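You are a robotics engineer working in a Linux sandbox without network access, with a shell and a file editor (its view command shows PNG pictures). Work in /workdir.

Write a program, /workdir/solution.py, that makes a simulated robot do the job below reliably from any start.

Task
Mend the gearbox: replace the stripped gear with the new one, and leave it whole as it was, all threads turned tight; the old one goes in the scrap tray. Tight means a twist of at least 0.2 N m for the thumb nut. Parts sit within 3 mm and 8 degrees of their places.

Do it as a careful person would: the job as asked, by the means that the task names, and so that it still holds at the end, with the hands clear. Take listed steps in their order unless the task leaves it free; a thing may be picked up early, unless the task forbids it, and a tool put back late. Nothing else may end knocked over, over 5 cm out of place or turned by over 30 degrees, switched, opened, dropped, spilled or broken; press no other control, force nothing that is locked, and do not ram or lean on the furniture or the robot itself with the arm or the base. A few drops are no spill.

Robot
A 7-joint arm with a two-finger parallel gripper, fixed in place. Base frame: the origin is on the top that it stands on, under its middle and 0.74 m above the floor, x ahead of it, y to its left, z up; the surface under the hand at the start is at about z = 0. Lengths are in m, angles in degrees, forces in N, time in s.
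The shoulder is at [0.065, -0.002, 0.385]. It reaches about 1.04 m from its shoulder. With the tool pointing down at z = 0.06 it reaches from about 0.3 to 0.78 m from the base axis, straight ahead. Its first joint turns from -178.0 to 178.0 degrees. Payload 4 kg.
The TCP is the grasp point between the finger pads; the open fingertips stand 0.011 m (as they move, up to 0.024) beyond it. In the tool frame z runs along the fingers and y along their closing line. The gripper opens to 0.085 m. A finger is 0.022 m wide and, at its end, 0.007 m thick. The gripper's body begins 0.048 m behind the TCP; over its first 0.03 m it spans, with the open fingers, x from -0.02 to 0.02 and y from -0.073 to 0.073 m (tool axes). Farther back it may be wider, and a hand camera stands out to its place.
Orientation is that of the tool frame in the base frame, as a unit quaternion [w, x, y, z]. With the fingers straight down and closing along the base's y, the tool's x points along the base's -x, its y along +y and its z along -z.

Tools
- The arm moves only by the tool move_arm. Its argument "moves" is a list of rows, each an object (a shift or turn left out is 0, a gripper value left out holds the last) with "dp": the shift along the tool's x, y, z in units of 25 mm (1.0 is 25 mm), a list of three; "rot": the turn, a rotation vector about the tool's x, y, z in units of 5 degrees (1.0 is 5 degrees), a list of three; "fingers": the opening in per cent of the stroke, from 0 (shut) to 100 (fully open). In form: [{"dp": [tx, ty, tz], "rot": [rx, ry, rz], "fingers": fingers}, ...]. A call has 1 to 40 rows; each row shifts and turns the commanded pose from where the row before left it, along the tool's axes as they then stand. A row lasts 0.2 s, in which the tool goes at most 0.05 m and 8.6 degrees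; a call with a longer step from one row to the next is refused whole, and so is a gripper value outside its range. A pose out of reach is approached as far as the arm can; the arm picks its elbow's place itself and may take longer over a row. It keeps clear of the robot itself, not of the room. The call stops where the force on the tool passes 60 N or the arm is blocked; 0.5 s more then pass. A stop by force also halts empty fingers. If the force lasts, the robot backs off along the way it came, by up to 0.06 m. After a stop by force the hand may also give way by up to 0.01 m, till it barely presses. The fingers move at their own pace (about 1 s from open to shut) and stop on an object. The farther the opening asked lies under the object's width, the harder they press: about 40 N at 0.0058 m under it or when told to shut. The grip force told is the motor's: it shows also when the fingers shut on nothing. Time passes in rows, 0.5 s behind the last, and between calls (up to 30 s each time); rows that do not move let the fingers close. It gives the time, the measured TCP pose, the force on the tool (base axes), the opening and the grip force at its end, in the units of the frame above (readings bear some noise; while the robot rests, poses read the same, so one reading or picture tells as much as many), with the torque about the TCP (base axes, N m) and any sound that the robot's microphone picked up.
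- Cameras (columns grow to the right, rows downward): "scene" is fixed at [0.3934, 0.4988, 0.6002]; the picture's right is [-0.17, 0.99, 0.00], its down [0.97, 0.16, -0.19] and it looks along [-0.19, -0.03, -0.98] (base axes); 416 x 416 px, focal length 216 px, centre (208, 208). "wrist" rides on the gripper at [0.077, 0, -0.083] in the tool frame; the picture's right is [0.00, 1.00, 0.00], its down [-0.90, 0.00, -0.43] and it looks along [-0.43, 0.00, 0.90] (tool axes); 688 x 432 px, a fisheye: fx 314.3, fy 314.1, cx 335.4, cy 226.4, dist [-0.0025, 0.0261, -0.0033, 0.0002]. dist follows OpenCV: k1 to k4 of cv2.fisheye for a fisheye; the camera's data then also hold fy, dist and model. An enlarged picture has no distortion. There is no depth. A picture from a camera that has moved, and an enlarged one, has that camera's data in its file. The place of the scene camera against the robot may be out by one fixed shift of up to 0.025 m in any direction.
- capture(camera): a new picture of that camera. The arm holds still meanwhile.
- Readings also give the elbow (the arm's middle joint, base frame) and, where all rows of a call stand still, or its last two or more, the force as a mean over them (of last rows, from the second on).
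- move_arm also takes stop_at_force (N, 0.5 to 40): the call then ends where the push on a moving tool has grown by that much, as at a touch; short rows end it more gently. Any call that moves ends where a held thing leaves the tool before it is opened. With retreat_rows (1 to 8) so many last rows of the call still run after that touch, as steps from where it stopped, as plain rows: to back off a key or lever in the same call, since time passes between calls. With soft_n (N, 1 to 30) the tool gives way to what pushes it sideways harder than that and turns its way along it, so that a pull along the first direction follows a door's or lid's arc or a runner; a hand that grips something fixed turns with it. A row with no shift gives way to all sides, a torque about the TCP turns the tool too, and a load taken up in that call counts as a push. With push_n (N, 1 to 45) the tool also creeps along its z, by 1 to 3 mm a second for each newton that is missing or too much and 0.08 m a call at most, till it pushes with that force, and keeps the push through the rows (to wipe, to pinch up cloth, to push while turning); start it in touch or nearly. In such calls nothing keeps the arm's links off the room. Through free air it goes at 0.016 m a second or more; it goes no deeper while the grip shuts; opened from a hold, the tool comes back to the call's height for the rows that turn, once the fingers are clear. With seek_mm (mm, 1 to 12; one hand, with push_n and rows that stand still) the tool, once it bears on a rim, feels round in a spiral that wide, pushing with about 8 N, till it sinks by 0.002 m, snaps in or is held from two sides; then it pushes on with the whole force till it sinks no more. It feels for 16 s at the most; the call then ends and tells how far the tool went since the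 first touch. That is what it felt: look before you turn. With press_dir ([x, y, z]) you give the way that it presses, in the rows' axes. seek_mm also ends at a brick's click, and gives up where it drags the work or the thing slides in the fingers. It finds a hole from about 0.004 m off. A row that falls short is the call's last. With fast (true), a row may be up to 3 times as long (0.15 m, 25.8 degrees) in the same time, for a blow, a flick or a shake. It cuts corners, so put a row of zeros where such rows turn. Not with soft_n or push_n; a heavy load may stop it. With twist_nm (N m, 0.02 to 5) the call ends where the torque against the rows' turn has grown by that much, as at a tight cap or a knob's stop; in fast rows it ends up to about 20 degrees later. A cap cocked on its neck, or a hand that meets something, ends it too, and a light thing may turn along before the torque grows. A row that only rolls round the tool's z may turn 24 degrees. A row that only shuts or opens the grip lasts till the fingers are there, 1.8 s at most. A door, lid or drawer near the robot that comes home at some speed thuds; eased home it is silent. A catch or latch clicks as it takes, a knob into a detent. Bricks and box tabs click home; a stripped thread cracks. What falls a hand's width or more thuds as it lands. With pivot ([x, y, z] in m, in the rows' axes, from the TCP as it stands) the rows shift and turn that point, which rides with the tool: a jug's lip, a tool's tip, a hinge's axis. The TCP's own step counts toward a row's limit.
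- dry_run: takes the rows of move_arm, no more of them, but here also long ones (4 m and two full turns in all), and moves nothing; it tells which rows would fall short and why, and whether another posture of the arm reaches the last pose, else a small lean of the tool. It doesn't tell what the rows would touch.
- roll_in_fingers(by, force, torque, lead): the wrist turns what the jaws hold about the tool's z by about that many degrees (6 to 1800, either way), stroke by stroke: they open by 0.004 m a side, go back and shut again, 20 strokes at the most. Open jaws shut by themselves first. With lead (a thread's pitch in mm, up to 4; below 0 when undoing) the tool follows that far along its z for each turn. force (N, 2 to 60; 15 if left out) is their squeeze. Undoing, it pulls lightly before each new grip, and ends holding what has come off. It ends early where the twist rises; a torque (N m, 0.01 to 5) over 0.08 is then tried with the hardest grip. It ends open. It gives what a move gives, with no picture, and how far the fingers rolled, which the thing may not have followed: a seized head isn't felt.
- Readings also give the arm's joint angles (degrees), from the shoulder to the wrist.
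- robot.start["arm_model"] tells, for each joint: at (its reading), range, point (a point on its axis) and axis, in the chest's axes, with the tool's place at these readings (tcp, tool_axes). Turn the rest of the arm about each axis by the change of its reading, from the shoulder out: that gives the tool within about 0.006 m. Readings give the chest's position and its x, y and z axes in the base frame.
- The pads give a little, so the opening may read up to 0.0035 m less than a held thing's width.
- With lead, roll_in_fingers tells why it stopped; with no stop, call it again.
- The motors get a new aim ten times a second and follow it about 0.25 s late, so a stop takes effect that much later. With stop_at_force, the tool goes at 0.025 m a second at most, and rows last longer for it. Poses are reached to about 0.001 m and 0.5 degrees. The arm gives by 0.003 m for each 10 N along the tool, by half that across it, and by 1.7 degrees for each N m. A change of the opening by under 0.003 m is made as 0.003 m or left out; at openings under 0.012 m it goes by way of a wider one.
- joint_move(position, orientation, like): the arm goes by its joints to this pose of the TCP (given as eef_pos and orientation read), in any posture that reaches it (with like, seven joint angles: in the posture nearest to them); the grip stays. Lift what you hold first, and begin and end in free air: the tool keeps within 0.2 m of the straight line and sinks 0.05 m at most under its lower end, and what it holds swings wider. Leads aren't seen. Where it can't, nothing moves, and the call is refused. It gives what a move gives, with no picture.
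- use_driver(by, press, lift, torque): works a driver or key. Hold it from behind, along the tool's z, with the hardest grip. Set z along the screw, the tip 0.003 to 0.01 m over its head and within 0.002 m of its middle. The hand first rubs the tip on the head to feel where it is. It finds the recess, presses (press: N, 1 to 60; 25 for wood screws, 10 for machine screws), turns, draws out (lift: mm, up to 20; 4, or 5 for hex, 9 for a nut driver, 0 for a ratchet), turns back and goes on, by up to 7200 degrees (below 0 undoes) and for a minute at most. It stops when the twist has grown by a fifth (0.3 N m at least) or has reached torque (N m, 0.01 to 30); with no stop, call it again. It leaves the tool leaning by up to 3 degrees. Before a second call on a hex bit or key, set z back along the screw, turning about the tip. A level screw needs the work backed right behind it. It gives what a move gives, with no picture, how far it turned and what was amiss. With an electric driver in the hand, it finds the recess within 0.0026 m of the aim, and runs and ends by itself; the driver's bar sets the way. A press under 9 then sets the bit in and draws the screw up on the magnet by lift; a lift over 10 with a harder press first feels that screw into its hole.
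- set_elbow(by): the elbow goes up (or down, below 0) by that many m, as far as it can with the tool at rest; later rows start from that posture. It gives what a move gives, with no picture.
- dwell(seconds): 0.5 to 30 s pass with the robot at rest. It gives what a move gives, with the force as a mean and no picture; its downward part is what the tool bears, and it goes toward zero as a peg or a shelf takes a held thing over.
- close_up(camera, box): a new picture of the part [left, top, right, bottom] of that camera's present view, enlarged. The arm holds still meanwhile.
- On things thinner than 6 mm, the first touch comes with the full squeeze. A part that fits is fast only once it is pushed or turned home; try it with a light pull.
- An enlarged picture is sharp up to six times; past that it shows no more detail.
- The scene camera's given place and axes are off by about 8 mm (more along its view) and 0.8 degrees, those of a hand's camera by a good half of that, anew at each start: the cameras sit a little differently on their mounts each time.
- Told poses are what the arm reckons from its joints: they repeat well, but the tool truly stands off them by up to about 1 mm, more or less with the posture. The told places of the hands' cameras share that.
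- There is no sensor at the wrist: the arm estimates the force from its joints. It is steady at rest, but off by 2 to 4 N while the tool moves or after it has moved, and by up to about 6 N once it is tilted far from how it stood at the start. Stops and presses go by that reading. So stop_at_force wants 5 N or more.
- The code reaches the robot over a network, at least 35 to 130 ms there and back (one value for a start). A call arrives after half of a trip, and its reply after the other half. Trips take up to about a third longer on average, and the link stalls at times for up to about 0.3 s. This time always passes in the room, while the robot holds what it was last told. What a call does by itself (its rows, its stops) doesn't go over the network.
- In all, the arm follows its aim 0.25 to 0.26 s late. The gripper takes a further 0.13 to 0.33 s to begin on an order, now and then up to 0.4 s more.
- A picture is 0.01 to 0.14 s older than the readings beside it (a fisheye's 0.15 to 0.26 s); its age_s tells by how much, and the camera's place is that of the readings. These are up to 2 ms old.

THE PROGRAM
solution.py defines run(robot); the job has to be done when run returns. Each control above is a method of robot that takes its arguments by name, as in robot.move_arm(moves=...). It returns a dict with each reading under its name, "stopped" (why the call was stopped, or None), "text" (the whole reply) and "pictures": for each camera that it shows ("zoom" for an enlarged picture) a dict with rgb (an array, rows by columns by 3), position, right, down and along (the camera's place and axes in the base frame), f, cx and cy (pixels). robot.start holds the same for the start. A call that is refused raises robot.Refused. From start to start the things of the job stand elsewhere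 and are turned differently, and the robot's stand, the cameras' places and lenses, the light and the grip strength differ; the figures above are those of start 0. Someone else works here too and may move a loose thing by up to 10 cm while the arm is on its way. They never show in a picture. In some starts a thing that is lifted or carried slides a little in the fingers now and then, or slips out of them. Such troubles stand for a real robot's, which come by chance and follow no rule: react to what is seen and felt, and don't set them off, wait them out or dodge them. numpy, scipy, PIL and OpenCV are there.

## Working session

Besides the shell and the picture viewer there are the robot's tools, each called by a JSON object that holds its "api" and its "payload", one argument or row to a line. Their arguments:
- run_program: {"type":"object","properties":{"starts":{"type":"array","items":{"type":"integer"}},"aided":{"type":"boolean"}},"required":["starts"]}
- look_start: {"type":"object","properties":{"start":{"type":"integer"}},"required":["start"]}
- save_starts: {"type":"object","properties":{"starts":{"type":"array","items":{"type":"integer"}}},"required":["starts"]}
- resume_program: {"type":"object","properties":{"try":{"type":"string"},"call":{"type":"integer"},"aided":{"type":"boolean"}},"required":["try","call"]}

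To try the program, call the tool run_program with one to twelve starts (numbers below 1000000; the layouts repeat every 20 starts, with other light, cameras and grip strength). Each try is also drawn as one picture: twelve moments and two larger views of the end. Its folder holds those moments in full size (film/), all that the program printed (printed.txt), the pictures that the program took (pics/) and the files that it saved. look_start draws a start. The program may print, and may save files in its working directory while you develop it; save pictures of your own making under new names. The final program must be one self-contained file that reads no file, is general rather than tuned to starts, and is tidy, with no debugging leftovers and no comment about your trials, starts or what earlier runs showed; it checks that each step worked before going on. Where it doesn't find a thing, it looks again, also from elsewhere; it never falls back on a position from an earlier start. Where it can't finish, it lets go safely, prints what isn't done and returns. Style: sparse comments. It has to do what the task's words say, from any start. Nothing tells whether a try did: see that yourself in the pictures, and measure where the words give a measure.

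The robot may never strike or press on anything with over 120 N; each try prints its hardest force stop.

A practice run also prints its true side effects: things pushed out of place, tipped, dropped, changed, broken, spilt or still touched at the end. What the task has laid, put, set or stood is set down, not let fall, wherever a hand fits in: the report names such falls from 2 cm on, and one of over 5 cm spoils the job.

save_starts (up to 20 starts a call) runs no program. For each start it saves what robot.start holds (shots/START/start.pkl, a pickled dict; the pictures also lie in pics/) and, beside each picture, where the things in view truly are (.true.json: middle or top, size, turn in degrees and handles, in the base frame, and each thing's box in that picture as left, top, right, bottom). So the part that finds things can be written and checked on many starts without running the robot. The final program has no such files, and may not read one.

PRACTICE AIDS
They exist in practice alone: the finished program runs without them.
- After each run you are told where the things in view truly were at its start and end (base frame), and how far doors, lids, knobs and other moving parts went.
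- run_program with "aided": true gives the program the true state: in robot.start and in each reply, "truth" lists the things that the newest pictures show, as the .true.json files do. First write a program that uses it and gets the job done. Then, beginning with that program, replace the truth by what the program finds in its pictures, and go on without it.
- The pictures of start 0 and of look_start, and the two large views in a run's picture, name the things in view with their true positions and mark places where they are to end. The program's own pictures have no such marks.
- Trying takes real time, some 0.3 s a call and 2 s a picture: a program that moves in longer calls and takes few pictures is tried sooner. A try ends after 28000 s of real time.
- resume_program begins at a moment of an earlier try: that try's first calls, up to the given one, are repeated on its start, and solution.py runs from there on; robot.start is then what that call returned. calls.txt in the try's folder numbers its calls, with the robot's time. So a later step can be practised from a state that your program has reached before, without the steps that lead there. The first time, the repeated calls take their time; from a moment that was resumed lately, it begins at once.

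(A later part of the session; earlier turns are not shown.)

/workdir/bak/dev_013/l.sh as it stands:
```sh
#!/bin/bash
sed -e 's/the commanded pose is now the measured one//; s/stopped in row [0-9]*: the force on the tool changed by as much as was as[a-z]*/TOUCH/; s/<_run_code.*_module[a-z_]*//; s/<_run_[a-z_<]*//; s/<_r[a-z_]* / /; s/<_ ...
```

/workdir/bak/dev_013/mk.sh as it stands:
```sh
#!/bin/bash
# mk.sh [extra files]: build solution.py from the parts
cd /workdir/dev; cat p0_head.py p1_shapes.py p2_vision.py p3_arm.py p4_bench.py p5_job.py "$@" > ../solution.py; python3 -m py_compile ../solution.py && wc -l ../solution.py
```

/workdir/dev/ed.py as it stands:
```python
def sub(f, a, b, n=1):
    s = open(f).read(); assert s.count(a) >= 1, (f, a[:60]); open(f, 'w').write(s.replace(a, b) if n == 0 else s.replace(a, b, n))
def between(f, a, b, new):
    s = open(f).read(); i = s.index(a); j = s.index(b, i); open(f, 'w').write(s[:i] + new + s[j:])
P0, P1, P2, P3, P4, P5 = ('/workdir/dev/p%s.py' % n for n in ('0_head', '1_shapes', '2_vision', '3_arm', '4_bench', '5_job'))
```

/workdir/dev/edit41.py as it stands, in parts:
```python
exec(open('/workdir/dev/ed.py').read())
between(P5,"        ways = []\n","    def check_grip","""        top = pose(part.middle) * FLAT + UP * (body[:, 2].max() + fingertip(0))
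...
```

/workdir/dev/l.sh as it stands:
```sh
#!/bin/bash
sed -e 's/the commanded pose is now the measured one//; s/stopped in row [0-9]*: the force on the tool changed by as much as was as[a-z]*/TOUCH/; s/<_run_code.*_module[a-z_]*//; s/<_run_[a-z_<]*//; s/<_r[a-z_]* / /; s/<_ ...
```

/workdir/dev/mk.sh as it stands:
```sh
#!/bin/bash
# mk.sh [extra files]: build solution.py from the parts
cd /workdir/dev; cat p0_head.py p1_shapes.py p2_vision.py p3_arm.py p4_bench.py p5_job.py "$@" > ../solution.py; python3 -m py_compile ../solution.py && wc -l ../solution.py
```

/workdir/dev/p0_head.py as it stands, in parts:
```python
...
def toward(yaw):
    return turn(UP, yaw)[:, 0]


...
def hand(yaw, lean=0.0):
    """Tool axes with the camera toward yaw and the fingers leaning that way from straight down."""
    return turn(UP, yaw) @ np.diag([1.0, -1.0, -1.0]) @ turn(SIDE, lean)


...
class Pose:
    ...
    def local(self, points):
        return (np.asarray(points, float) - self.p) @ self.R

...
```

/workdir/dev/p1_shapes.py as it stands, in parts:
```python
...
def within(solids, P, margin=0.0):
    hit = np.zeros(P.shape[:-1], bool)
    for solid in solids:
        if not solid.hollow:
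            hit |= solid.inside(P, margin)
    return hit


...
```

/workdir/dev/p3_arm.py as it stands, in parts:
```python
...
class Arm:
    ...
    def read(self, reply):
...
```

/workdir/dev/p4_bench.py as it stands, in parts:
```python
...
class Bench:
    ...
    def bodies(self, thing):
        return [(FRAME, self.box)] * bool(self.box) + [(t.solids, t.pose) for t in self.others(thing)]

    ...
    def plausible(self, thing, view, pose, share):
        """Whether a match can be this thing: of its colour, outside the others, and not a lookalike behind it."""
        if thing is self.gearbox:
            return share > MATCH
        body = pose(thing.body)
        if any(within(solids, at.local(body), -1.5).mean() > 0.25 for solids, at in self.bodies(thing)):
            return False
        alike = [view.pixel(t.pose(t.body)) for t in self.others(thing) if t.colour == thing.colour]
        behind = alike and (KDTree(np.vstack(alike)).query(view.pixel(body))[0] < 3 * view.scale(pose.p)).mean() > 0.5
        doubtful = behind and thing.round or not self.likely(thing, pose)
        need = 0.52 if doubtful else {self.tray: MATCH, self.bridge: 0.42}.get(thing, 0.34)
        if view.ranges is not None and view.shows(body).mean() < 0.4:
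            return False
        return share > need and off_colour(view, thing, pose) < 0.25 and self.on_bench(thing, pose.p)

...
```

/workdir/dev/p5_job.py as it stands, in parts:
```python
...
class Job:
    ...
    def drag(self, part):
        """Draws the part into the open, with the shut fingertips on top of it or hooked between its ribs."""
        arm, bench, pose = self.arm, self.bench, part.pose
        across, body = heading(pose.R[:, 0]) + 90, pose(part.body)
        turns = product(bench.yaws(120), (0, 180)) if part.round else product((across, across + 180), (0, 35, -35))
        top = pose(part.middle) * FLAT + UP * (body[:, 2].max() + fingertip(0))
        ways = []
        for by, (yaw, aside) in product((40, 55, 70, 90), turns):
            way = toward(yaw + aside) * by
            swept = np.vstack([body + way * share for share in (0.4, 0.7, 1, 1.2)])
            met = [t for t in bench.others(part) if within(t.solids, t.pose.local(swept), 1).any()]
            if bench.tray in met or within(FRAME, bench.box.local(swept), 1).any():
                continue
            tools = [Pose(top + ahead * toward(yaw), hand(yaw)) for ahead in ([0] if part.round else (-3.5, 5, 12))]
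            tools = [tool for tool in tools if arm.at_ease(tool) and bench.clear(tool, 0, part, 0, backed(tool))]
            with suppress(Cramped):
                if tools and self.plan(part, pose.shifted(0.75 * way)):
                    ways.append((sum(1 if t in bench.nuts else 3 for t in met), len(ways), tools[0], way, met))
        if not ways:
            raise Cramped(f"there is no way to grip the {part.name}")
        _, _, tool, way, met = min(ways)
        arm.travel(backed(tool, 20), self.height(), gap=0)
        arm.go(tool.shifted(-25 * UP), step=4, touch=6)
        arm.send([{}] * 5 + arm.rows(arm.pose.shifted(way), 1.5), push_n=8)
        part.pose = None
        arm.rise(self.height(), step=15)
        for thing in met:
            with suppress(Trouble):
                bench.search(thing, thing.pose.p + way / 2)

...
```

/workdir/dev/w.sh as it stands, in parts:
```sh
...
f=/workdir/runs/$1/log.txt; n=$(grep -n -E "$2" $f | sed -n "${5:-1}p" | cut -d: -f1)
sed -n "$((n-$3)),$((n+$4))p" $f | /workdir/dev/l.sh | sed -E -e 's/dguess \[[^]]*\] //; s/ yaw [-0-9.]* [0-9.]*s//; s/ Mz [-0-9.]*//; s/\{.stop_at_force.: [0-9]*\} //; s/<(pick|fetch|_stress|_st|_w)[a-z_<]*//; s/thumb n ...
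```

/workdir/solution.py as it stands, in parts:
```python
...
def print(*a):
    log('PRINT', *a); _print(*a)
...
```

{"api": "run_program", "payload": {
  "starts": [3000,3001,3003,3007,3012,3013],
  "aided": true
}}

```text
start 3000: the program ran to its end; ended at 723 s after 374 calls; force stops 0; side effects: none; picture: runs/030_start3000/film.png
truly, at the start (base frame, m): new gear middle [0.114, 0.255, 0.025], turned 3.0 degrees; black gear middle [0.301, 0.335, 0.064], turned -135.0 degrees; blue gear middle [0.273, 0.307, 0.061], turned -132.0 degrees; encoder disc middle [0.273, 0.307, 0.077], turned -135.0 degrees; bearing bridge middle [0.301, 0.335, 0.093], turned -135.0 degrees; thumb nut middle [0.362, 0.396, 0.097], turned -135.0 degrees; thumb nut middle [0.24, 0.274, 0.097], turned -135.0 degrees; stripped gear middle [0.33, 0.363, 0.059], turned -135.0 degrees; scrap top [0.528, 0.491, 0.004], turned -135.0 degrees; leaflet middle [0.552, 0.123, 0.133], turned -137.0 degrees; scrap tray middle [0.528, 0.491, 0.014], turned -135.0 degrees
truly, at the end (base frame, m): new gear middle [0.114, 0.255, 0.025], turned 3.0 degrees; black gear middle [0.301, 0.335, 0.064], turned -135.0 degrees; blue gear middle [0.273, 0.307, 0.061], turned -131.0 degrees; encoder disc middle [0.273, 0.307, 0.077], turned -131.0 degrees; bearing bridge middle [0.225, 0.414, 0.008], turned -135.0 degrees; thumb nut middle [0.387, 0.476, 0.009], turned -127.0 degrees; thumb nut middle [0.153, 0.415, 0.009], turned -126.0 degrees; stripped gear middle [0.33, 0.363, 0.059], turned -135.0 degrees; scrap top [0.528, 0.491, 0.004], turned -135.0 degrees; scrap tray middle [0.528, 0.491, 0.014], turned -135.0 degrees
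The gearbox is mended.

start 3001: the program ran to its end; ended at 1010 s after 485 calls; force stops 0; side effects: none; picture: runs/030_start3001/film.png
truly, at the start (base frame, m): new gear middle [0.352, -0.15, 0.025], turned 95.0 degrees; black gear middle [0.45, -0.076, 0.064], turned -180.0 degrees; blue gear middle [0.41, -0.076, 0.061], turned -177.0 degrees; encoder disc middle [0.41, -0.076, 0.077], turned 180.0 degrees; bearing bridge middle [0.45, -0.076, 0.093], turned 180.0 degrees; thumb nut middle [0.536, -0.076, 0.097], turned 180.0 degrees; thumb nut middle [0.364, -0.076, 0.097], turned 180.0 degrees; stripped gear middle [0.49, -0.076, 0.059], turned 180.0 degrees; scrap top [0.72, -0.126, 0.004], turned 180.0 degrees
truly, at the end (base frame, m): new gear middle [0.352, -0.15, 0.025], turned 95.0 degrees; black gear middle [0.45, -0.076, 0.064], turned -180.0 degrees; blue gear middle [0.41, -0.076, 0.061], turned -173.0 degrees; encoder disc middle [0.41, -0.076, 0.077], turned -177.0 degrees; bearing bridge middle [0.579, 0.105, 0.008], turned -180.0 degrees; thumb nut middle [0.611, -0.036, 0.009], turned -154.0 degrees; thumb nut middle [0.452, 0.067, 0.009], turned -159.0 degrees; stripped gear middle [0.49, -0.076, 0.059], turned 179.0 degrees; scrap top [0.72, -0.126, 0.004], turned 180.0 degrees; scrap tray middle [0.72, -0.126, 0.014], turned 180.0 degrees; leaflet middle [0.553, -0.307, 0.133], turned -180.0 degrees
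bridge: the fingers missed the bridge
The gearbox is mended.

start 3003: the program ran to its end; ended at 1020 s after 479 calls; force stops 0; side effects: none; picture: runs/030_start3003/film.png
truly, at the start (base frame, m): new gear middle [0.292, -0.745, 0.025], turned -80.0 degrees; black gear middle [0.126, -0.5, 0.064], turned -90.0 degrees; blue gear middle [0.126, -0.54, 0.061], turned -87.0 degrees; encoder disc middle [0.126, -0.54, 0.077], turned -90.0 degrees; bearing bridge middle [0.126, -0.5, 0.093], turned -90.0 degrees; thumb nut middle [0.126, -0.414, 0.097], turned -90.0 degrees; thumb nut middle [0.126, -0.586, 0.097], turned -90.0 degrees; stripped gear middle [0.126, -0.46, 0.059], turned -90.0 degrees; scrap top [0.176, -0.23, 0.004], turned -90.0 degrees
truly, at the end (base frame, m): new gear middle [0.292, -0.745, 0.025], turned -80.0 degrees; black gear middle [0.127, -0.5, 0.064], turned -89.0 degrees; blue gear middle [0.127, -0.54, 0.061], turned -86.0 degrees; encoder disc middle [0.126, -0.54, 0.077], turned -99.0 degrees; bearing bridge middle [-0.054, -0.499, 0.008], turned -90.0 degrees; thumb nut middle [0.009, -0.399, 0.009], turned -99.0 degrees; thumb nut middle [0.085, -0.659, 0.009], turned -80.0 degrees; stripped gear middle [0.126, -0.46, 0.059], turned -89.0 degrees; scrap top [0.176, -0.23, 0.004], turned -90.0 degrees; scrap tray middle [0.176, -0.23, 0.014], turned -90.0 degrees
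The gearbox is mended.

start 3007: the program ran to its end; ended at 565 s after 255 calls; force stops 0; side effects: none; picture: runs/030_start3007/film.png
truly, at the start (base frame, m): new gear middle [0.048, -0.632, 0.025], turned 72.0 degrees; black gear middle [0.126, -0.5, 0.064], turned -90.0 degrees; blue gear middle [0.126, -0.54, 0.061], turned -87.0 degrees; encoder disc middle [0.126, -0.54, 0.077], turned -90.0 degrees; bearing bridge middle [0.126, -0.5, 0.093], turned -90.0 degrees; thumb nut middle [0.126, -0.414, 0.097], turned -90.0 degrees; thumb nut middle [0.126, -0.586, 0.097], turned -90.0 degrees; stripped gear middle [0.126, -0.46, 0.059], turned -90.0 degrees; scrap top [0.223, -0.494, 0.004], turned -94.0 degrees
truly, at the end (base frame, m): new gear middle [0.048, -0.632, 0.025], turned 72.0 degrees; black gear middle [0.126, -0.5, 0.064], turned -90.0 degrees; blue gear middle [0.127, -0.54, 0.061], turned -87.0 degrees; encoder disc middle [0.126, -0.54, 0.077], turned -90.0 degrees; bearing bridge middle [0.079, -0.499, 0.008], turned -91.0 degrees; thumb nut middle [-0.002, -0.402, 0.011], turned -88.0 degrees; thumb nut middle [0.106, -0.67, 0.009], turned -85.0 degrees; stripped gear middle [0.126, -0.46, 0.059], turned -90.0 degrees; scrap top [0.223, -0.494, 0.004], turned -94.0 degrees; scrap tray middle [0.223, -0.494, 0.014], turned -94.0 degrees; leaflet middle [0.437, -0.471, 0.133], turned -85.0 degrees
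bridge: the bridge is not to be seen
bridge: there is no way to grip the bridge
bridge: there is no way to grip the bridge
bridge: there is no way to grip the bridge
bridge: there is no way to grip the bridge
FAIL the bridge can't be managed
The gearbox is mended.

start 3012: the program ran to its end; ended at 1288 s after 618 calls; force stops 0; side effects: none; picture: runs/030_start3012/film.png
truly, at the start (base frame, m): new gear middle [0.049, -0.804, 0.025], turned -124.0 degrees; black gear middle [0.026, -0.5, 0.064], turned -90.0 degrees; blue gear middle [0.026, -0.54, 0.061], turned -87.0 degrees; encoder disc middle [0.026, -0.54, 0.077], turned -90.0 degrees; bearing bridge middle [0.026, -0.5, 0.093], turned -90.0 degrees; thumb nut middle [0.026, -0.414, 0.097], turned -90.0 degrees; thumb nut middle [0.026, -0.586, 0.097], turned -90.0 degrees; stripped gear middle [0.026, -0.46, 0.059], turned -90.0 degrees; scrap top [0.076, -0.23, 0.004], turned -90.0 degrees
truly, at the end (base frame, m): new gear middle [0.049, -0.804, 0.025], turned -124.0 degrees; black gear middle [0.027, -0.5, 0.064], turned -89.0 degrees; blue gear middle [0.027, -0.54, 0.061], turned -84.0 degrees; encoder disc middle [0.026, -0.54, 0.077], turned -83.0 degrees; bearing bridge middle [-0.154, -0.502, 0.008], turned -90.0 degrees; thumb nut middle [-0.107, -0.381, 0.011], turned -75.0 degrees; thumb nut middle [-0.012, -0.66, 0.009], turned -70.0 degrees; stripped gear middle [0.026, -0.46, 0.059], turned -91.0 degrees; scrap top [0.076, -0.23, 0.004], turned -90.0 degrees; scrap tray middle [0.076, -0.23, 0.014], turned -90.0 degrees
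bridge: the bridge is not to be seen
bridge: the bridge is not to be seen
bridge: it slipped out of the fingers
The gearbox is mended.

start 3013: the program ran to its end; ended at 585 s after 309 calls; force stops 0; side effects: none; picture: runs/030_start3013/film.png
truly, at the start (base frame, m): new gear middle [0.31, 0.394, 0.025], turned -154.0 degrees; black gear middle [0.372, 0.264, 0.064], turned -135.0 degrees; blue gear middle [0.344, 0.236, 0.061], turned -132.0 degrees; encoder disc middle [0.344, 0.236, 0.077], turned -135.0 degrees; bearing bridge middle [0.372, 0.264, 0.093], turned -135.0 degrees; thumb nut middle [0.433, 0.325, 0.097], turned -135.0 degrees; thumb nut middle [0.311, 0.204, 0.097], turned -135.0 degrees; stripped gear middle [0.4, 0.293, 0.059], turned -135.0 degrees; scrap top [0.598, 0.42, 0.004], turned -135.0 degrees; leaflet middle [0.561, 0.078, 0.133], turned -128.0 degrees
truly, at the end (base frame, m): new gear middle [0.297, 0.408, 0.025], turned -160.0 degrees; black gear middle [0.372, 0.264, 0.064], turned -134.0 degrees; blue gear middle [0.344, 0.236, 0.061], turned -132.0 degrees; encoder disc middle [0.344, 0.236, 0.077], turned -123.0 degrees; bearing bridge middle [0.419, 0.484, 0.008], turned -135.0 degrees; thumb nut middle [0.457, 0.408, 0.009], turned -114.0 degrees; thumb nut middle [0.256, 0.364, 0.009], turned -139.0 degrees; stripped gear middle [0.4, 0.292, 0.059], turned -135.0 degrees; scrap top [0.598, 0.42, 0.004], turned -135.0 degrees; scrap tray middle [0.598, 0.42, 0.014], turned -135.0 degrees; leaflet middle [0.561, 0.078, 0.133], turned -128.0 degrees
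The gearbox is mended.
```

```bash
cd /workdir && python3 - <<'EOF'
exec(open('/workdir/dev/ed.py').read())
sub(P5,"""            tools = [Pose(top + ahead * toward(yaw), hand(yaw)) for ahead in ([0] if part.round else (-3.5, 5, 12))]
""","""            tools = [Pose(top + ahead * toward(yaw), hand(yaw)) for ahead in ([0] if part.round else (-3.5, 5, 12, 20))]
""")
EOF
grep -E "INJECT|PRINT" runs/030_*/log.txt | sed -E 's/runs.030_start//; s/.log.txt//' | cut -c1-100 | awk '{printf "%s | ", $0; if (NR%3==0) print ""}'; echo; grep -E "SEE|PRINT|INJECT" runs/030_start3012/log.txt | dev/l.sh | sed -E 's/dguess \[[^]]*\] //; s/ yaw [-0-9.]* [0-9.]*s//' | awk '/INJECT|PRINT/ || /ERR \[-?[0-9]\./' | sed -n '8,60p' | cut -c1-130
```

```text
3000:INJECT drop 32 -> [  0. -91.   8.] tilt 0 | 3000:INJECT drop 28 -> [  6. -82.   8.] tilt 0 | 3000:INJECT drop 31 -> [ -3. -74.   8.] tilt 180 | 
3000:INJECT roll -> [-41. -77.   8.] tilt 0 | 3000:INJECT drop 24 -> [  3. -81.   8.] tilt 0 | 3000:INJECT drop 27 -> [  0. -77.   8.] tilt 0 | 
3000:INJECT drop 24 -> [ -3. -94.   8.] tilt 0 | 3000:INJECT drop 38 -> [  3. -66.   8.] tilt 180 | 3000:INJECT roll -> [-37. -84.   8.] tilt 0 | 
3000:PRINT The gearbox is mended. | 3001:INJECT drop 47 -> [ -2. -51.  16.] tilt 62 | 3001:INJECT roll -> [-42. -76.   8.] tilt 0 | 
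3001:INJECT drop 45 -> [ -9. -99.   8.] tilt 180 | 3001:INJECT roll -> [-42. -73.   8.] tilt 0 | 3001:INJECT drop 43 -> [ -2. -44.  41.] tilt 0 | 
3001:INJECT roll -> [-42. -73.   8.] tilt 0 | 3001:INJECT drop 41 -> [ -3. -72.   8.] tilt 180 | 3001:INJECT roll -> [-61. -86.   8.] tilt 0 | 
3001:INJECT drop 20 -> [   9. -104.    8.] tilt 0 | 3001:PRINT bridge: the fingers missed the bridge | 3001:INJECT drop 40 -> [  0. -75.  14.] tilt 90 | 
3001:INJECT drop 33 -> [  5. -99.   8.] tilt 0 | 3001:PRINT The gearbox is mended. | 3003:INJECT drop 20 -> [   5. -102.   10.] tilt 178 | 
3003:INJECT roll -> [-63.  79.   8.] tilt 0 | 3003:INJECT drop 46 -> [ -4. -47.  41.] tilt 0 | 3003:INJECT roll -> [-39. -69.   8.] tilt 0 | 
3003:INJECT drop 36 -> [  1. -42.  48.] tilt 38 | 3003:INJECT drop 40 -> [ -1. -69.   8.] tilt 0 | 3003:INJECT drop 23 -> [ -22. -121.    8.] tilt 0 | 
3003:INJECT drop 41 -> [  1. -73.  14.] tilt 90 | 3003:INJECT drop 37 -> [ -4. -84.   8.] tilt 0 | 3003:PRINT The gearbox is mended. | 
3007:INJECT drop 32 -> [  -2. -104.    8.] tilt 180 | 3007:INJECT roll -> [-38. -75.   8.] tilt 0 | 3007:INJECT drop 48 -> [ -0. -47.   8.] tilt 0 | 
3007:PRINT bridge: the bridge is not to be seen | 3007:PRINT bridge: there is no way to grip the bridge | 3007:PRINT bridge: there is no way to grip the bridge | 
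3007:PRINT bridge: there is no way to grip the bridge | 3007:PRINT bridge: there is no way to grip the bridge | 3007:PRINT FAIL the bridge can't be managed | 
3007:PRINT The gearbox is mended. | 3012:INJECT drop 24 -> [ -2. -65.   8.] tilt 0 | 3012:INJECT drop 27 -> [ -4. -96.   8.] tilt 0 | 
3012:INJECT drop 18 -> [  -1. -117.    8.] tilt 0 | 3012:INJECT drop 30 -> [  1. -71.   8.] tilt 180 | 3012:INJECT roll -> [-37. -68.   8.] tilt 0 | 
3012:INJECT drop 42 -> [  0. -44.  41.] tilt 0 | 3012:PRINT bridge: the bridge is not to be seen | 3012:PRINT bridge: the bridge is not to be seen | 
3012:INJECT drop 39 -> [  6. -85.   8.] tilt 180 | 3012:INJECT roll -> [-41. -75.   8.] tilt 0 | 3012:INJECT drop 29 -> [ 10. -86.   8.] tilt 180 | 
3012:PRINT bridge: it slipped out of the fingers | 3012:INJECT roll -> [-40. -71.   8.] tilt 0 | 3012:PRINT The gearbox is mended. | 
3013:INJECT drop 20 -> [ -2. -74.   8.] tilt 180 | 3013:INJECT roll -> [-61. -88.   8.] tilt 0 | 3013:INJECT drop 30 -> [  2. -94.   8.] tilt 0 | 
3013:INJECT drop 36 -> [  1. -87.   8.] tilt 0 | 3013:INJECT drop 24 -> [ -5. -85.   8.] tilt 0 | 3013:INJECT drop 40 -> [ -0. -87.   8.] tilt 0 | 
3013:INJECT drop 27 -> [  3. -95.   8.] tilt 0 | 3013:INJECT drop 29 -> [  1. -84.   8.] tilt 0 | 3013:PRINT The gearbox is mended. | 

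 SEE 16 spot bridge share 0.66 off0 [-54.4 -503.7 10.8] tilt 82 ERR [-1.8 -3.3 -2.1] tilt 90
 SEE 17 confirm bridge share 0.50 off0 [-52.5 -500.8 13.] tilt 90 ERR [0. -0.5 -1.] tilt 90
 SEE 19 spot bridge share 0.66 off0 [-147.3 -504. -0.7] tilt 1 ERR [-0.3 -2.1 -1.2] tilt 0
 SEE 20 confirm bridge share 0.57 off0 [-147.3 -501.9 0.8] tilt 1 ERR [-0.4 0.1 0.3] tilt 0
INJECT drop 27 -> [-4. -96. 8.] tilt 0
 SEE 23 spot bridge share 0.64 off0 [-70.2 -497.9 -0.3] tilt 1 ERR [-0.2 -0.9 -0.8] tilt 0
 SEE 24 confirm bridge share 0.57 off0 [-70.5 -496.6 1.2] tilt 0 ERR [-0.4 0.5 0.7] tilt 0
INJECT drop 18 -> [-1. -117. 8.] tilt 0
 SEE 27 spot bridge share 0.64 off0 [-91.2 -501.8 -0.1] tilt 1 ERR [-0.2 -1.8 -0.6] tilt 0
 SEE 28 confirm bridge share 0.57 off0 [-91.7 -500.3 0.9] tilt 0 ERR [-0.8 -0.3 0.4] tilt 0
INJECT drop 30 -> [1. -71. 8.] tilt 180
 SEE 31 spot bridge share 0.66 off1 [-44.9 -502.9 15.3] tilt 179 ERR [0. -0.8 -0.2] tilt 180
 SEE 33 spot bridge share 0.71 off0 [-111.4 -524.1 15.4] tilt 179 ERR [-0.5 -2. -0.1] tilt 180
 SEE 34 confirm bridge share 0.73 off0 [-111.8 -522.4 16.1] tilt 179 ERR [-0.8 -0.4 0.6] tilt 180
INJECT roll -> [-37. -68. 8.] tilt 0
 SEE 37 spot bridge share 0.63 off0 [-43.8 -465.1 -0.7] tilt 0 ERR [-0.8 -1.1 -1.2] tilt 0
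 SEE 39 spot thumb nut share 0.65 off1 [-99.5 -383.4 -1.2] tilt 1 ERR [-1.6 -1.2 -1.7] tilt 0
 SEE 41 spot bridge share 0.60 off0 [-81.4 -470.2 -0.3] tilt 1 ERR [-0.4 -1.3 -0.8] tilt 0
 SEE 42 confirm bridge share 0.57 off0 [-81.2 -469.1 0.9] tilt 0 ERR [-0.2 -0. 0.4] tilt 0
INJECT drop 42 -> [0. -44. 41.] tilt 0
 SEE 45 spot bridge share 0.70 off0 [-18.3 -501.6 32.6] tilt 0 ERR [-0.3 -0.7 -0.9] tilt 0
 SEE 54 spot bridge share 0.72 off1 [-28.3 -504. 0.6] tilt 0 ERR [-1.2 -0.9 0.1] tilt 0
 SEE 64 spot bridge share 0.73 off1 [-26.4 -505.5 0.7] tilt 0 ERR [-1.4 -0.5 0.2] tilt 0
 SEE 71 spot bridge share 0.81 off1 [-27.2 -506.3 -1.6] tilt 1 ERR [-2.1 -1.3 -2.1] tilt 0
 SEE 76 spot bridge share 0.64 off0 [-25.3 -504.8 0.7] tilt 1 ERR [-0.4 0.2 0.2] tilt 0
 SEE 83 spot bridge share 0.30 off2 [-23.2 -508.2 0.3] tilt 1 ERR [1.8 -3.3 -0.2] tilt 0
 SEE 90 spot bridge share 0.65 off0 [-25.6 -504.2 0.9] tilt 1 ERR [-0.6 0.9 0.4] tilt 0
PRINT bridge: the bridge is not to be seen
 SEE 97 spot bridge share 0.62 off2 [-25.1 -505.9 1.3] tilt 1 ERR [-0.2 -0.8 0.8] tilt 0
 SEE 107 spot bridge share 0.75 off1 [-26.4 -505.5 0.9] tilt 0 ERR [-1.4 -0.5 0.4] tilt 0
 SEE 112 spot bridge share 0.80 off1 [-24.8 -505.3 6.1] tilt 1 ERR [0.3 -0.3 5.6] tilt 0
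 SEE 116 spot bridge share 0.63 off0 [-25. -505. 0.5] tilt 1 ERR [-0.1 0.1 -0.] tilt 0
 SEE 125 spot bridge share 0.30 off9FLOAT [-21.5 -509.3 2.5] tilt 17 ERR [5.6 -5.1 1.7] tilt 0
 SEE 126 spot bridge share 0.52 off10FLOAT [-19.3 -508. 7.7] tilt 30 ERR [9.2 -1.6 6.2] tilt 0
 SEE 130 spot bridge share 0.66 off0 [-25.2 -504.8 0.4] tilt 1 ERR [-0.2 0.2 -0.1] tilt 0
PRINT bridge: the bridge is not to be seen
 SEE 145 spot bridge share 0.76 off1 [-26.5 -505.5 0.6] tilt 0 ERR [-1.5 -0.5 0.1] tilt 0
 SEE 152 spot bridge share 0.83 off1 [-27.2 -506.4 -1.6] tilt 1 ERR [-2.1 -1.4 -2.1] tilt 0
 SEE 164 spot bridge share 0.71 off0 [-27.4 -507. 0.8] tilt 0 ERR [-1.5 -1.1 0.3] tilt 0
 SEE 169 spot bridge share 0.84 off1 [-28.2 -507.9 -1.6] tilt 1 ERR [-2.1 -1.9 -2.1] tilt 0
 SEE 171 spot bridge share 0.62 off1 [-26.7 -509.2 2.2] tilt 1 ERR [0.3 -1.3 1.7] tilt 0
 SEE 178 spot bridge share 0.68 off0 [-28.5 -508.8 0.] tilt 0 ERR [-1.5 -0.8 -0.5] tilt 0
 SEE 180 spot bridge share 0.57 off1 [-36.3 -508.9 23.6] tilt 89 ERR [1.3 -0.9 9.7] tilt 90
 SEE 182 spot bridge share 0.56 off0 [-76.6 -506.2 12.6] tilt 90 ERR [-0.9 -1.4 -1.4] tilt 90
 SEE 183 confirm bridge share 0.48 off0 [-78.3 -507.5 14.4] tilt 90 ERR [-2.5 -2.7 0.4] tilt 90
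 SEE 185 spot bridge share 0.66 off0 [-146.7 -500.5 -0.5] tilt 1 ERR [-0.7 -1.6 -1.] tilt 0
 SEE 186 confirm bridge share 0.57 off0 [-146.8 -498.8 1.] tilt 0 ERR [-0.8 0.3 0.5] tilt 0
INJECT drop 39 -> [6. -85. 8.] tilt 180
 SEE 189 spot bridge share 0.77 off0 [-58.9 -508.1 13.6] tilt 174 ERR [-0.6 -1.2 -1.9] tilt 180
 SEE 190 confirm bridge share 0.71 off0 [-59.4 -507. 16.3] tilt 180 ERR [-0.4 -0.1 0.8] tilt 180
INJECT roll -> [-41. -75. 8.] tilt 0
 SEE 193 spot bridge share 0.60 off0 [-50.1 -461.3 -0.6] tilt 1 ERR [-0.2 -1.4 -1.1] tilt 0
 SEE 195 spot thumb nut share 0.62 off0 [-101.6 -383. 4.3] tilt 49 ERR [-1. -0.8 -1.1] tilt 49
```

```bash
cd /workdir && python3 - <<'EOF'
exec(open('/workdir/dev/ed.py').read())
sub(P4,"""        body = pose(thing.body)
        if any(within(solids, at.local(body), -1.5).mean() > 0.25 for solids, at in self.bodies(thing)):
""","""        body, overlap = pose(thing.body), 0.6 if thing is self.bridge else 0.25  # it may lie half under the plate
        if any(within(solids, at.local(body), -1.5).mean() > overlap for solids, at in self.bodies(thing)):
""")
EOF
cat dev/p0_head.py dev/p2_vision.py
```

```text
"""Replaces the stripped gear of the gearbox. Lengths are in mm, angles in degrees."""
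from collections import Counter
from contextlib import suppress
from dataclasses import dataclass, replace
from functools import lru_cache, partial
from itertools import product

import cv2
import numpy as np
from scipy import ndimage
from scipy.linalg import eigh
from scipy.optimize import least_squares
from scipy.spatial import KDTree
from scipy.spatial.transform import Rotation

UP = np.array([0.0, 0.0, 1.0])
FLAT = np.array([1.0, 1.0, 0.0])
SIDE = np.array([0.0, 1.0, 0.0])
norm = np.linalg.norm


class Trouble(Exception):
    """A step did not work."""


class Dropped(Trouble):
    """The part is not in the fingers."""


class Stuck(Trouble):
    """The part does not follow the fingers."""


class Cramped(Trouble):
    """There is no room for the hand."""


def wrap(angle):
    return (angle + 180.0) % 360.0 - 180.0


def turn(axis, angle=1.0):
    return Rotation.from_rotvec(np.radians(angle) * np.asarray(axis, float)).as_matrix()


def rotvec(R):
    return np.degrees(Rotation.from_matrix(R).as_rotvec())


def heading(v):
    return np.degrees(np.arctan2(v[1], v[0]))


def toward(yaw):
    return turn(UP, yaw)[:, 0]


def about(yaw, steps):
    return [yaw + sign * step for step in steps for sign in ((1, -1) if step else (1,))]


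def tilt_of(R):
    return np.degrees(np.arccos(np.clip(R[2, 2], -1, 1)))


def trued(R, axis, within_angle):
    """R, turned to have its z along the axis if it nearly has."""
    off = np.degrees(np.cross(R[:, 2], axis))
    return turn(off) @ R if R[:, 2] @ axis > np.cos(np.radians(within_angle)) else R


def hand(yaw, lean=0.0):
    """Tool axes with the camera toward yaw and the fingers leaning that way from straight down."""
    return turn(UP, yaw) @ np.diag([1.0, -1.0, -1.0]) @ turn(SIDE, lean)


@dataclass
class Pose:
    p: np.ndarray
    R: np.ndarray

    def __call__(self, points):
        return np.asarray(points, float) @ self.R.T + self.p

    def local(self, points):
        return (np.asarray(points, float) - self.p) @ self.R

    def __matmul__(self, other):
        return Pose(self(other.p), self.R @ other.R)

    def inverse(self):
        return Pose(-self.p @ self.R, self.R.T)

    def shifted(self, by):
        return Pose(self.p + by, self.R)


def standing(p, yaw=0.0):
    return Pose(np.asarray(p, float), turn(UP, yaw))


# ---------------------------------------------------------------- pictures

class View:
    """A picture with its camera; fix is the camera's shift and turn against its told place."""

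    def __init__(self, picture, fix, tool=None, gap=85.0):
        self.rgb = np.asarray(picture["rgb"])
        self.log = np.log(self.rgb.astype(np.float32) + 25)
        self.f = np.array([picture["f"], picture.get("fy", picture["f"])])
        self.centre = np.array([picture["cx"], picture["cy"]])
        self.dist = picture.get("dist") if picture.get("model") == "fisheye" else None
        axes = Rotation.from_matrix(np.array([picture[k] for k in ("right", "down", "along")]).T).as_matrix()
        self.told = Pose(1000 * np.asarray(picture["position"]), axes)
        self.tool, self.blocks, self.ranges = tool, finger_blocks(gap), None
        self.set_fix(fix)

    def set_fix(self, fix):
        self.camera = self.told @ Pose(np.asarray(fix[:3]), turn(fix[3:]))

    def pixel(self, P):
        c = self.camera.local(P)
        if self.dist is None:
            return c[..., :2] / np.maximum(c[..., 2:], 1.0) * self.f + self.centre - 0.5
        r = norm(c[..., :2], axis=-1, keepdims=True) + 1e-9
        t = np.arctan2(r, c[..., 2:])
        t = t * np.polyval([*self.dist[::-1], 1.0], t * t)
        return c[..., :2] / r * t * self.f + self.centre - 0.5

    def on_level(self, uv, z):
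        m = (np.asarray(uv, float) + 0.5 - self.centre) / self.f
        if self.dist is not None:
            t = r = norm(m) + 1e-9
            for _ in range(8):
                t = r / np.polyval([*self.dist[::-1], 1.0], t * t)
            m = m / r * np.tan(min(t, 1.5))
        ray = self.camera.R @ [m[0], m[1], 1.0]
        return self.camera.p + ray * (z - self.camera.p[2]) / min(ray[2], -1e-3)

    def scale(self, P):
        """Pixels per mm at the point P."""
        return norm(self.pixel(P + self.camera.R[:, 0]) - self.pixel(P))

    def screen(self, bodies, point):
        """Notes where the bodies stand in front of the point's surroundings, in an enlarged picture."""
        uv = np.stack(np.meshgrid(*[np.arange(0, n, 8) for n in self.rgb.shape[1::-1]]), -1)
        rays = np.dstack([(uv + 0.5 - self.centre) / self.f, np.ones(uv.shape[:2])]) @ self.camera.R.T
        self.ranges = np.full(uv.shape[:2], 1e4, np.float32)
        bodies = [(solids, pose) for solids, pose in bodies if norm(pose.p - point) < 200]
        for distance in self.camera.local(point)[2] + np.arange(10, -115, -2.5):
            for solids, pose in bodies:
                self.ranges[within(solids, pose.local(self.camera.p + distance * rays), 0.5)] = distance

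    def shows(self, P, border=3):
        uv = self.pixel(P)
        seen = ((uv > border) & (uv < np.array(self.rgb.shape[1::-1]) - border)).all(-1)
        if self.dist is not None:
            seen &= norm(uv - self.centre, axis=-1) < 0.47 * self.rgb.shape[1]
        if self.ranges is not None:
            u, v = np.clip(uv / 8 + 0.5, 0, np.array(self.ranges.shape[::-1]) - 1).astype(int).T
            seen &= self.camera.local(P)[:, 2] < self.ranges[v, u] + 8
        if self.tool is not None:
            eye, Q = self.tool.local(self.camera.p), self.tool.local(P)
            ray = (Q - eye) / norm(Q - eye, axis=-1, keepdims=True)
            far = norm(Q - eye, axis=-1)
            for block in self.blocks:
                with np.errstate(divide="ignore", invalid="ignore"):
                    a, b = (np.subtract(block.lo, 0.4) - eye) / ray, (np.add(block.hi, 0.4) - eye) / ray
                enter, leave = np.minimum(a, b).max(-1), np.maximum(a, b).min(-1)
                seen &= ~((enter < leave) & (enter < far) & (leave > 0))
        return seen

    def sample(self, image, uv):
        uv = uv.astype(np.float32)
        return cv2.remap(image, uv[..., 0], uv[..., 1], cv2.INTER_LINEAR, borderMode=cv2.BORDER_REPLICATE)


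def outline(view, solids, pose, pitch):
    """The edge points of the solids that this view shows: points, tangents and lengths to average over."""
    eye = pose.local(view.camera.p)
    pieces = [piece for solid in solids for piece in solid.edges(eye, pitch)]
    P, T = np.vstack([p for p, _, _ in pieces]), np.vstack([t for _, t, _ in pieces])
    span = np.concatenate([np.full(len(p), s) for p, _, s in pieces])
    keep = view.shows(pose(P))
    P, T, span = P[keep], T[keep], span[keep]
    keep = np.flatnonzero(~hidden(solids, P, eye, np.r_[0.4:6:0.5, 6:70:1.2], -0.05))
    cells = np.round(view.pixel(pose(P[keep])) / (pitch * view.scale(pose.p))) @ [1, 1j]
    keep = keep[np.unique(cells, return_index=True)[1]]
    return P[keep], T[keep], span[keep]


def in_picture(view, pose, P, T):
    uv = view.pixel(pose(P))
    along = (view.pixel(pose(P + 0.1 * T)) - uv) * 10
    across = along[:, ::-1] * [-1, 1] / (norm(along, axis=1, keepdims=True) + 1e-9)
    return uv, along, across


def saturate(contrast):
    return contrast ** 2 / (contrast ** 2 + 0.12 ** 2)


class Sweep:
    """Slides outlines over a picture, by up to reach, to where they meet the most edges."""

    def __init__(self, view, point, reach, grain):
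        self.view, self.pitch = view, 2.5 * grain
        scale = view.scale(point)
        self.k = min(1.0, 1 / (0.7 * grain * scale))
        self.n = int(reach * scale * self.k) + 1
        small = cv2.resize(view.log, None, fx=self.k, fy=self.k, interpolation=cv2.INTER_AREA)
        small = cv2.GaussianBlur(small, (0, 0), 1.2)
        gx, gy = (cv2.Sobel(small, cv2.CV_32F, *d) * 0.45 for d in ((1, 0), (0, 1)))
        slopes = [norm(gx * np.cos(a) + gy * np.sin(a), axis=2) for a in np.arange(12) * np.pi / 12]
        self.maps = [np.pad(saturate(s) * s ** 2 / (s ** 2 + slopes[i - 6] ** 2 + 1e-6), self.n + 1)
                     for i, s in enumerate(slopes)]

    def __call__(self, thing, pose):
        view, size = self.view, 2 * self.n + 1
        P, T, _ = outline(view, thing.solids, pose, self.pitch)
        if len(P) < 10:
            return -1e9, pose
        uv, _, across = in_picture(view, pose, P, T)
        bins = np.round(np.arctan2(across[:, 1], across[:, 0]) * 12 / np.pi).astype(int) % 12
        total = np.zeros((size, size), np.float32)
        for (u, v), b in zip(np.round((uv + 0.5) * self.k + 0.5).astype(int), bins):
            total += self.maps[b][v:v + size, u:u + size]
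        shift = (np.array(np.unravel_index(total.argmax(), total.shape))[::-1] - self.n) / self.k
        middle = pose(thing.middle)
        moved = view.on_level(view.pixel(middle) + shift, middle[2]) - middle
        return (total.max() - 0.3 * len(P)) / np.sqrt(len(P)), pose.shifted(moved)


def nearest_edges(view, solids, pose, reach):
    P, T, span = outline(view, solids, pose, 1.2)
    if len(P) < 10:
        return P, np.zeros((len(P), 2)), np.zeros((len(P), 2)), np.zeros(len(P))
    uv, along, across = in_picture(view, pose, P, T)
    scale = view.scale(pose.p)
    step = max(0.6, reach * scale / 6)
    offsets = np.arange(-8, 9) * step
    grid = (uv[:, None, None] + offsets[:, None, None] * across[:, None, None]
            + (np.linspace(-0.42, 0.42, 6) * span[:, None])[:, None, :, None] * along[:, None, None])
    blurred = cv2.GaussianBlur(view.log, (0, 0), max(0.8, step))
    profile = view.sample(blurred, grid.reshape(len(P), -1, 2)).reshape(len(P), 17, 6, 3).mean(2)
    slope = norm(profile[:, 2:] - profile[:, :-2], axis=2) * 1.5
    peak = (slope[:, 1:-1] >= slope[:, :-2]) & (slope[:, 1:-1] >= slope[:, 2:])
    strength = peak * saturate(slope[:, 1:-1]) * np.exp(-(offsets[2:-2] / (reach * scale + 0.5)) ** 2)
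    rows, best = np.arange(len(P)), (strength * slope[:, 1:-1] ** 0.3).argmax(1)
    a, b, c = (slope[rows, best + i] for i in range(3))
    found = offsets[best + 2] + step * np.clip(0.5 * (a - c) / np.minimum(a - 2 * b + c, -1e-6), -0.5, 0.5)
    return P, uv + found[:, None] * across, across / scale, strength[rows, best]


def refine(views, solids, place, sigma, reaches=(1.5, 1.0, 0.7, 0.5, 0.35, 0.35), start=0.0):
    """Fits the parameters of place(x) to the edges. Returns x, the share of the edges that match, and a score."""
    sigma = np.asarray(sigma, float)
    x = np.zeros(len(sigma)) + start
    for reach in reaches:
        pose = place(x)
        matches = [nearest_edges(view, solids, pose, reach) for view in views]
        strength = np.concatenate([m[3] for m in matches])

        def misses(y):
            at = place(y)
            return np.concatenate([((view.pixel(at(P)) - uv) * across).sum(1)
                                   for view, (P, uv, across, _) in zip(views, matches)])

        for _ in range(3):
            miss = misses(x)
            J = np.stack([(misses(x + 0.01 * e) - miss) / 0.01 for e in np.eye(len(x))], 1)
            w = strength / (1 + (miss / (0.4 * reach)) ** 2) / 0.4 ** 2
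            x = x - np.linalg.solve(J.T * w @ J + np.diag(sigma ** -2), J.T @ (w * miss) + x / sigma ** 2)
    agree = strength * np.exp(-(misses(x) / 0.3) ** 2)
    across = np.vstack([m[2] for m in matches])
    weakest = eigh(across.T * agree @ across, across.T @ across + 1e-6 * np.eye(2))[0][0]
    share = min(agree.sum() / max(len(agree), 30), 1.6 * weakest)  # a mere straight edge matches in one direction only
    return x, share, (share - 0.15) * np.sqrt(len(agree))


def swung(thing, pose, by, shift=0.0):
    """The pose, turned about the thing's middle by this rotation vector."""
    R = pose.R @ turn(by)
    return Pose(pose(thing.middle) + shift - R @ thing.middle, R)


def recognise(view, thing, guesses, reach, grain, sigma, likely=lambda pose: True):
    """The best pose of the thing near one of the guesses, and the share of its edges that match."""
    sweep = Sweep(view, guesses[0](thing.middle), reach, grain)
    reaches = np.maximum(grain * np.array([2.2, 1.6, 1.2, 0.9, 0.7, 0.5, 0.4, 0.4]), 0.35)
    fits = [(-np.inf, 0.0, guesses[0])]
    for _ in range(2):
        ranked = [pose for _, pose in sorted((sweep(thing, guess) for guess in guesses), key=lambda found: -found[0])]
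        stances = [round(tilt_of(pose.R) / 30) for pose in ranked]
        for pose in (ranked[i] for i, stance in enumerate(stances) if i < 3 or stance not in stances[:i]):
            x, share, score = refine([view], thing.solids, lambda x: swung(thing, pose, x[3:], x[:3]), sigma, reaches)
            fit = swung(thing, pose, x[3:], x[:3])
            fits.append((score if likely(fit) else score / 2, share, fit))
        _, share, best = max(fits, key=lambda fit: fit[0])
        if not 0.15 < share < 0.45 or sigma[3] < 5:
            break
        guesses = [swung(thing, best, [a, b, 0]) for a, b in product((-10, -5, 0, 5, 10), repeat=2) if a or b]
    return best, share


CELL = 2.5


def floor_grid(centre, half=550):
    steps = np.arange(-half, half, CELL)
    x, y = np.meshgrid(steps, steps)
    return centre + np.stack([x, y, 0 * x], -1)


def tint(log, colour):
    r, g, b = np.moveaxis(log, -1, 0)
    chroma = log.max(-1) - log.min(-1)
    shade = {"red": r - 2 * g + b, "yellow": g - b - np.abs(r - g) / 2, "blue": b - r,
             "light": g - np.maximum(chroma - 0.25, 0), "dark": -g - chroma}[colour]
    return np.clip(2 * shade, 0 if colour in ("red", "yellow", "blue") else -0.6, 1)


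def blots(view, thing, z):
    """Places at this height where the picture has a patch of the thing's colour and size, with score and yaw."""
    grid = floor_grid(view.camera.p * FLAT + UP * z)
    seen = view.shows(grid)
    log = view.sample(view.log, view.pixel(grid))
    shade = tint(log - np.median(log[seen], 0), thing.colour) * seen
    half_length, half_width, radius = thing.blot
    patch = floor_grid(np.zeros(3), CELL * (int((half_length + half_width + radius + 16) / CELL) + 1))
    yaws = [0] if thing.round else range(0, 180, 5)
    scores = []
    for yaw in yaws:
        out = norm(np.maximum(np.abs(patch @ turn(UP, yaw)) - [half_length, half_width, 0], 0), axis=-1) - radius
        core, rim = out <= 0, (out > 5) & (out < 16)
        scores.append(cv2.filter2D(shade, -1, core / core.sum() - rim / rim.sum()))
    score = np.max(scores, 0)
    peaks = (score == ndimage.maximum_filter(score, 15)) & (score > 0.17) & seen
    return [(score[i, j], grid[i, j], yaws[np.argmax([s[i, j] for s in scores])]) for i, j in np.argwhere(peaks)]


def off_colour(view, thing, pose):
    """The share of the thing's silhouette that has a colour which the thing can't have."""
    P = pose(thing.body)
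    P = P[view.shows(P)]
    if not len(P):
        return 1.0
    r, g, b = view.sample(view.log, view.pixel(P)[None])[0].T
    gaudy = np.ptp([r, g, b], axis=0) > 0.5
    return {"red": r - g < 0.2, "yellow": g - b < 0.1, "blue": r - b > 0.3, "light": gaudy,
            "dark": gaudy | (g > 4.5)}[thing.colour].mean()


class Chart:
    """The bench from above: where it is bare, and where something large and unknown stands."""

    def __init__(self, box):
        self.box, self.cells = box, floor_grid(np.zeros(3))
        self.bare = np.zeros(self.cells.shape[:2], bool)
        self.known = FRAME[0].inside(self.cells, 25)
        self.free = self.unknown = None

    def add(self, view):
        grid = self.box(self.cells)
        soft = cv2.GaussianBlur(view.log, (0, 0), 0.9)
        slope = np.sqrt(sum(cv2.Sobel(soft, cv2.CV_32F, *d) ** 2 for d in ((1, 0), (0, 1))).mean(2)) / 4
        smooth = view.shows(grid) & (view.sample(slope, view.pixel(grid)) < 0.09)
        areas, _ = ndimage.label(ndimage.binary_erosion(smooth, iterations=4))
        near = areas[(norm(self.cells, axis=-1) < 170) & (areas > 0)]
        if len(near):
            self.bare |= ndimage.binary_dilation(areas == np.bincount(near).argmax(), iterations=4)
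        self.measure()

    def explain(self, thing):
        self.known |= thing.distance(self.box(self.cells)) < 20
        self.measure()

    def measure(self):
        def depth(mask):
            return ndimage.distance_transform_edt(mask) * CELL

        inside = depth(~self.bare & ~self.known)
        self.free = depth(self.bare)
        self.unknown = np.maximum(inside, 48) - depth(inside < 48)  # below 0 outside; small things drop out

    def read(self, field, P):
        cells = (self.box.local(P) - self.cells[0, 0])[..., 1::-1] / CELL
        return ndimage.map_coordinates(field, np.moveaxis(np.atleast_2d(cells), -1, 0), order=1, mode="nearest")
```

```bash
cd /workdir && mkdir -p bak/dev_031 && cp dev/p[0-5]_*.py bak/dev_031/ && dev/mk.sh && awk 'length>120{print FILENAME": "FNR": "length}' solution.py; python3 -m pyflakes solution.py 2>&1 | head; python3 - <<'EOF'
import ast,re
src=open('/workdir/solution.py').read(); t=ast.parse(src)
names=[n.name for n in ast.walk(t) if isinstance(n,(ast.FunctionDef,ast.ClassDef))]
names+=[x.id for n in t.body if isinstance(n,ast.Assign) for tg in n.targets for x in ast.walk(tg) if isinstance(x,ast.Name)]
names+=[a.asname or a.name for n in t.body if isinstance(n,(ast.Import,ast.ImportFrom)) for a in n.names]
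print('unused:',[n for n in set(names) if len(re.findall(r'\b'+re.escape(n)+r'\b',src))<2])
print([l.strip()[-90:] for l in src.splitlines() if '#' in l and '-----' not in l])
print(re.findall(r'open\(|truth|pickle|import os',src))
EOF
tail -c 400 solution.py; grep -n -B3 -A1 '^# ----' solution.py | head -40
```

```text
1556 ../solution.py
python3.13: No module named pyflakes
unused: ['__matmul__', 'run', '__post_init__']
['loops = (0, 1.5), (0, height), (2.5, height), (3.2, 4)  # inset and height of its edges', 'blot: tuple  # seen from above: half length, half width, radius', 'seat: tuple = (0, 0)  # x and z of its foot in the gearbox', 'home: tuple = (0, 0)  # x and y beside the gearbox where it is best laid aside', 'grip: float = 0.0  # height of the TCP over its foot', ' max(len(agree), 30), 1.6 * weakest)  # a mere straight edge matches in one direction only', 'wn = np.maximum(inside, 48) - depth(inside < 48)  # below 0 outside; small things drop out', "MAST = 85.0  # beyond this azimuth the elbow comes near the robot's mast", 'pose(thing.body), 0.6 if thing is self.bridge else 0.25  # it may lie half under the plate', "TRAVEL = 118.0  # a carried part's lowest point clears the gearbox at this height", '4, 0), (0, 8, 0), (0, 8, 4), (0, 8, 7)  # margin, spare opening and extra height of a grip', 'EAN = 38.0, 70.0  # leaning any farther brings the camera or the gripper down to the bench']
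[]
t.Refused):
                if arm.holding:
                    step()
        with suppress(Trouble, self.robot.Refused):
            arm.rise(250)


def run(robot):
    job = Job(robot)
    try:
        job.work()
    except Exception as trouble:
        print(f"Stopped: {trouble}.")
    job.withdraw()
    print("Not done: " + "; ".join(job.todo) + "." if job.todo else "The gearbox is mended.")
99-    return Pose(np.asarray(p, float), turn(UP, yaw))
100-
101-
102:# ---------------------------------------------------------------- shapes
103-
--
327-CLOSED = lifted(BRIDGE, 0, 85) + lifted(NUT, STUD_X, 89) + lifted(NUT, -STUD_X, 89) + [PLATE]
328-
329-
330:# ---------------------------------------------------------------- pictures
331-
--
616-        return ndimage.map_coordinates(field, np.moveaxis(np.atleast_2d(cells), -1, 0), order=1, mode="nearest")
617-
618-
619:# ---------------------------------------------------------------- arm
620-
--
785-        return View(reply["pictures"]["zoom"], self.fix, self.pose, self.gap)
786-
787-
788:# ---------------------------------------------------------------- bench
789-
--
1044-    return x[:6], place(x)
1045-
1046-
1047:# ---------------------------------------------------------------- job
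1048-
```

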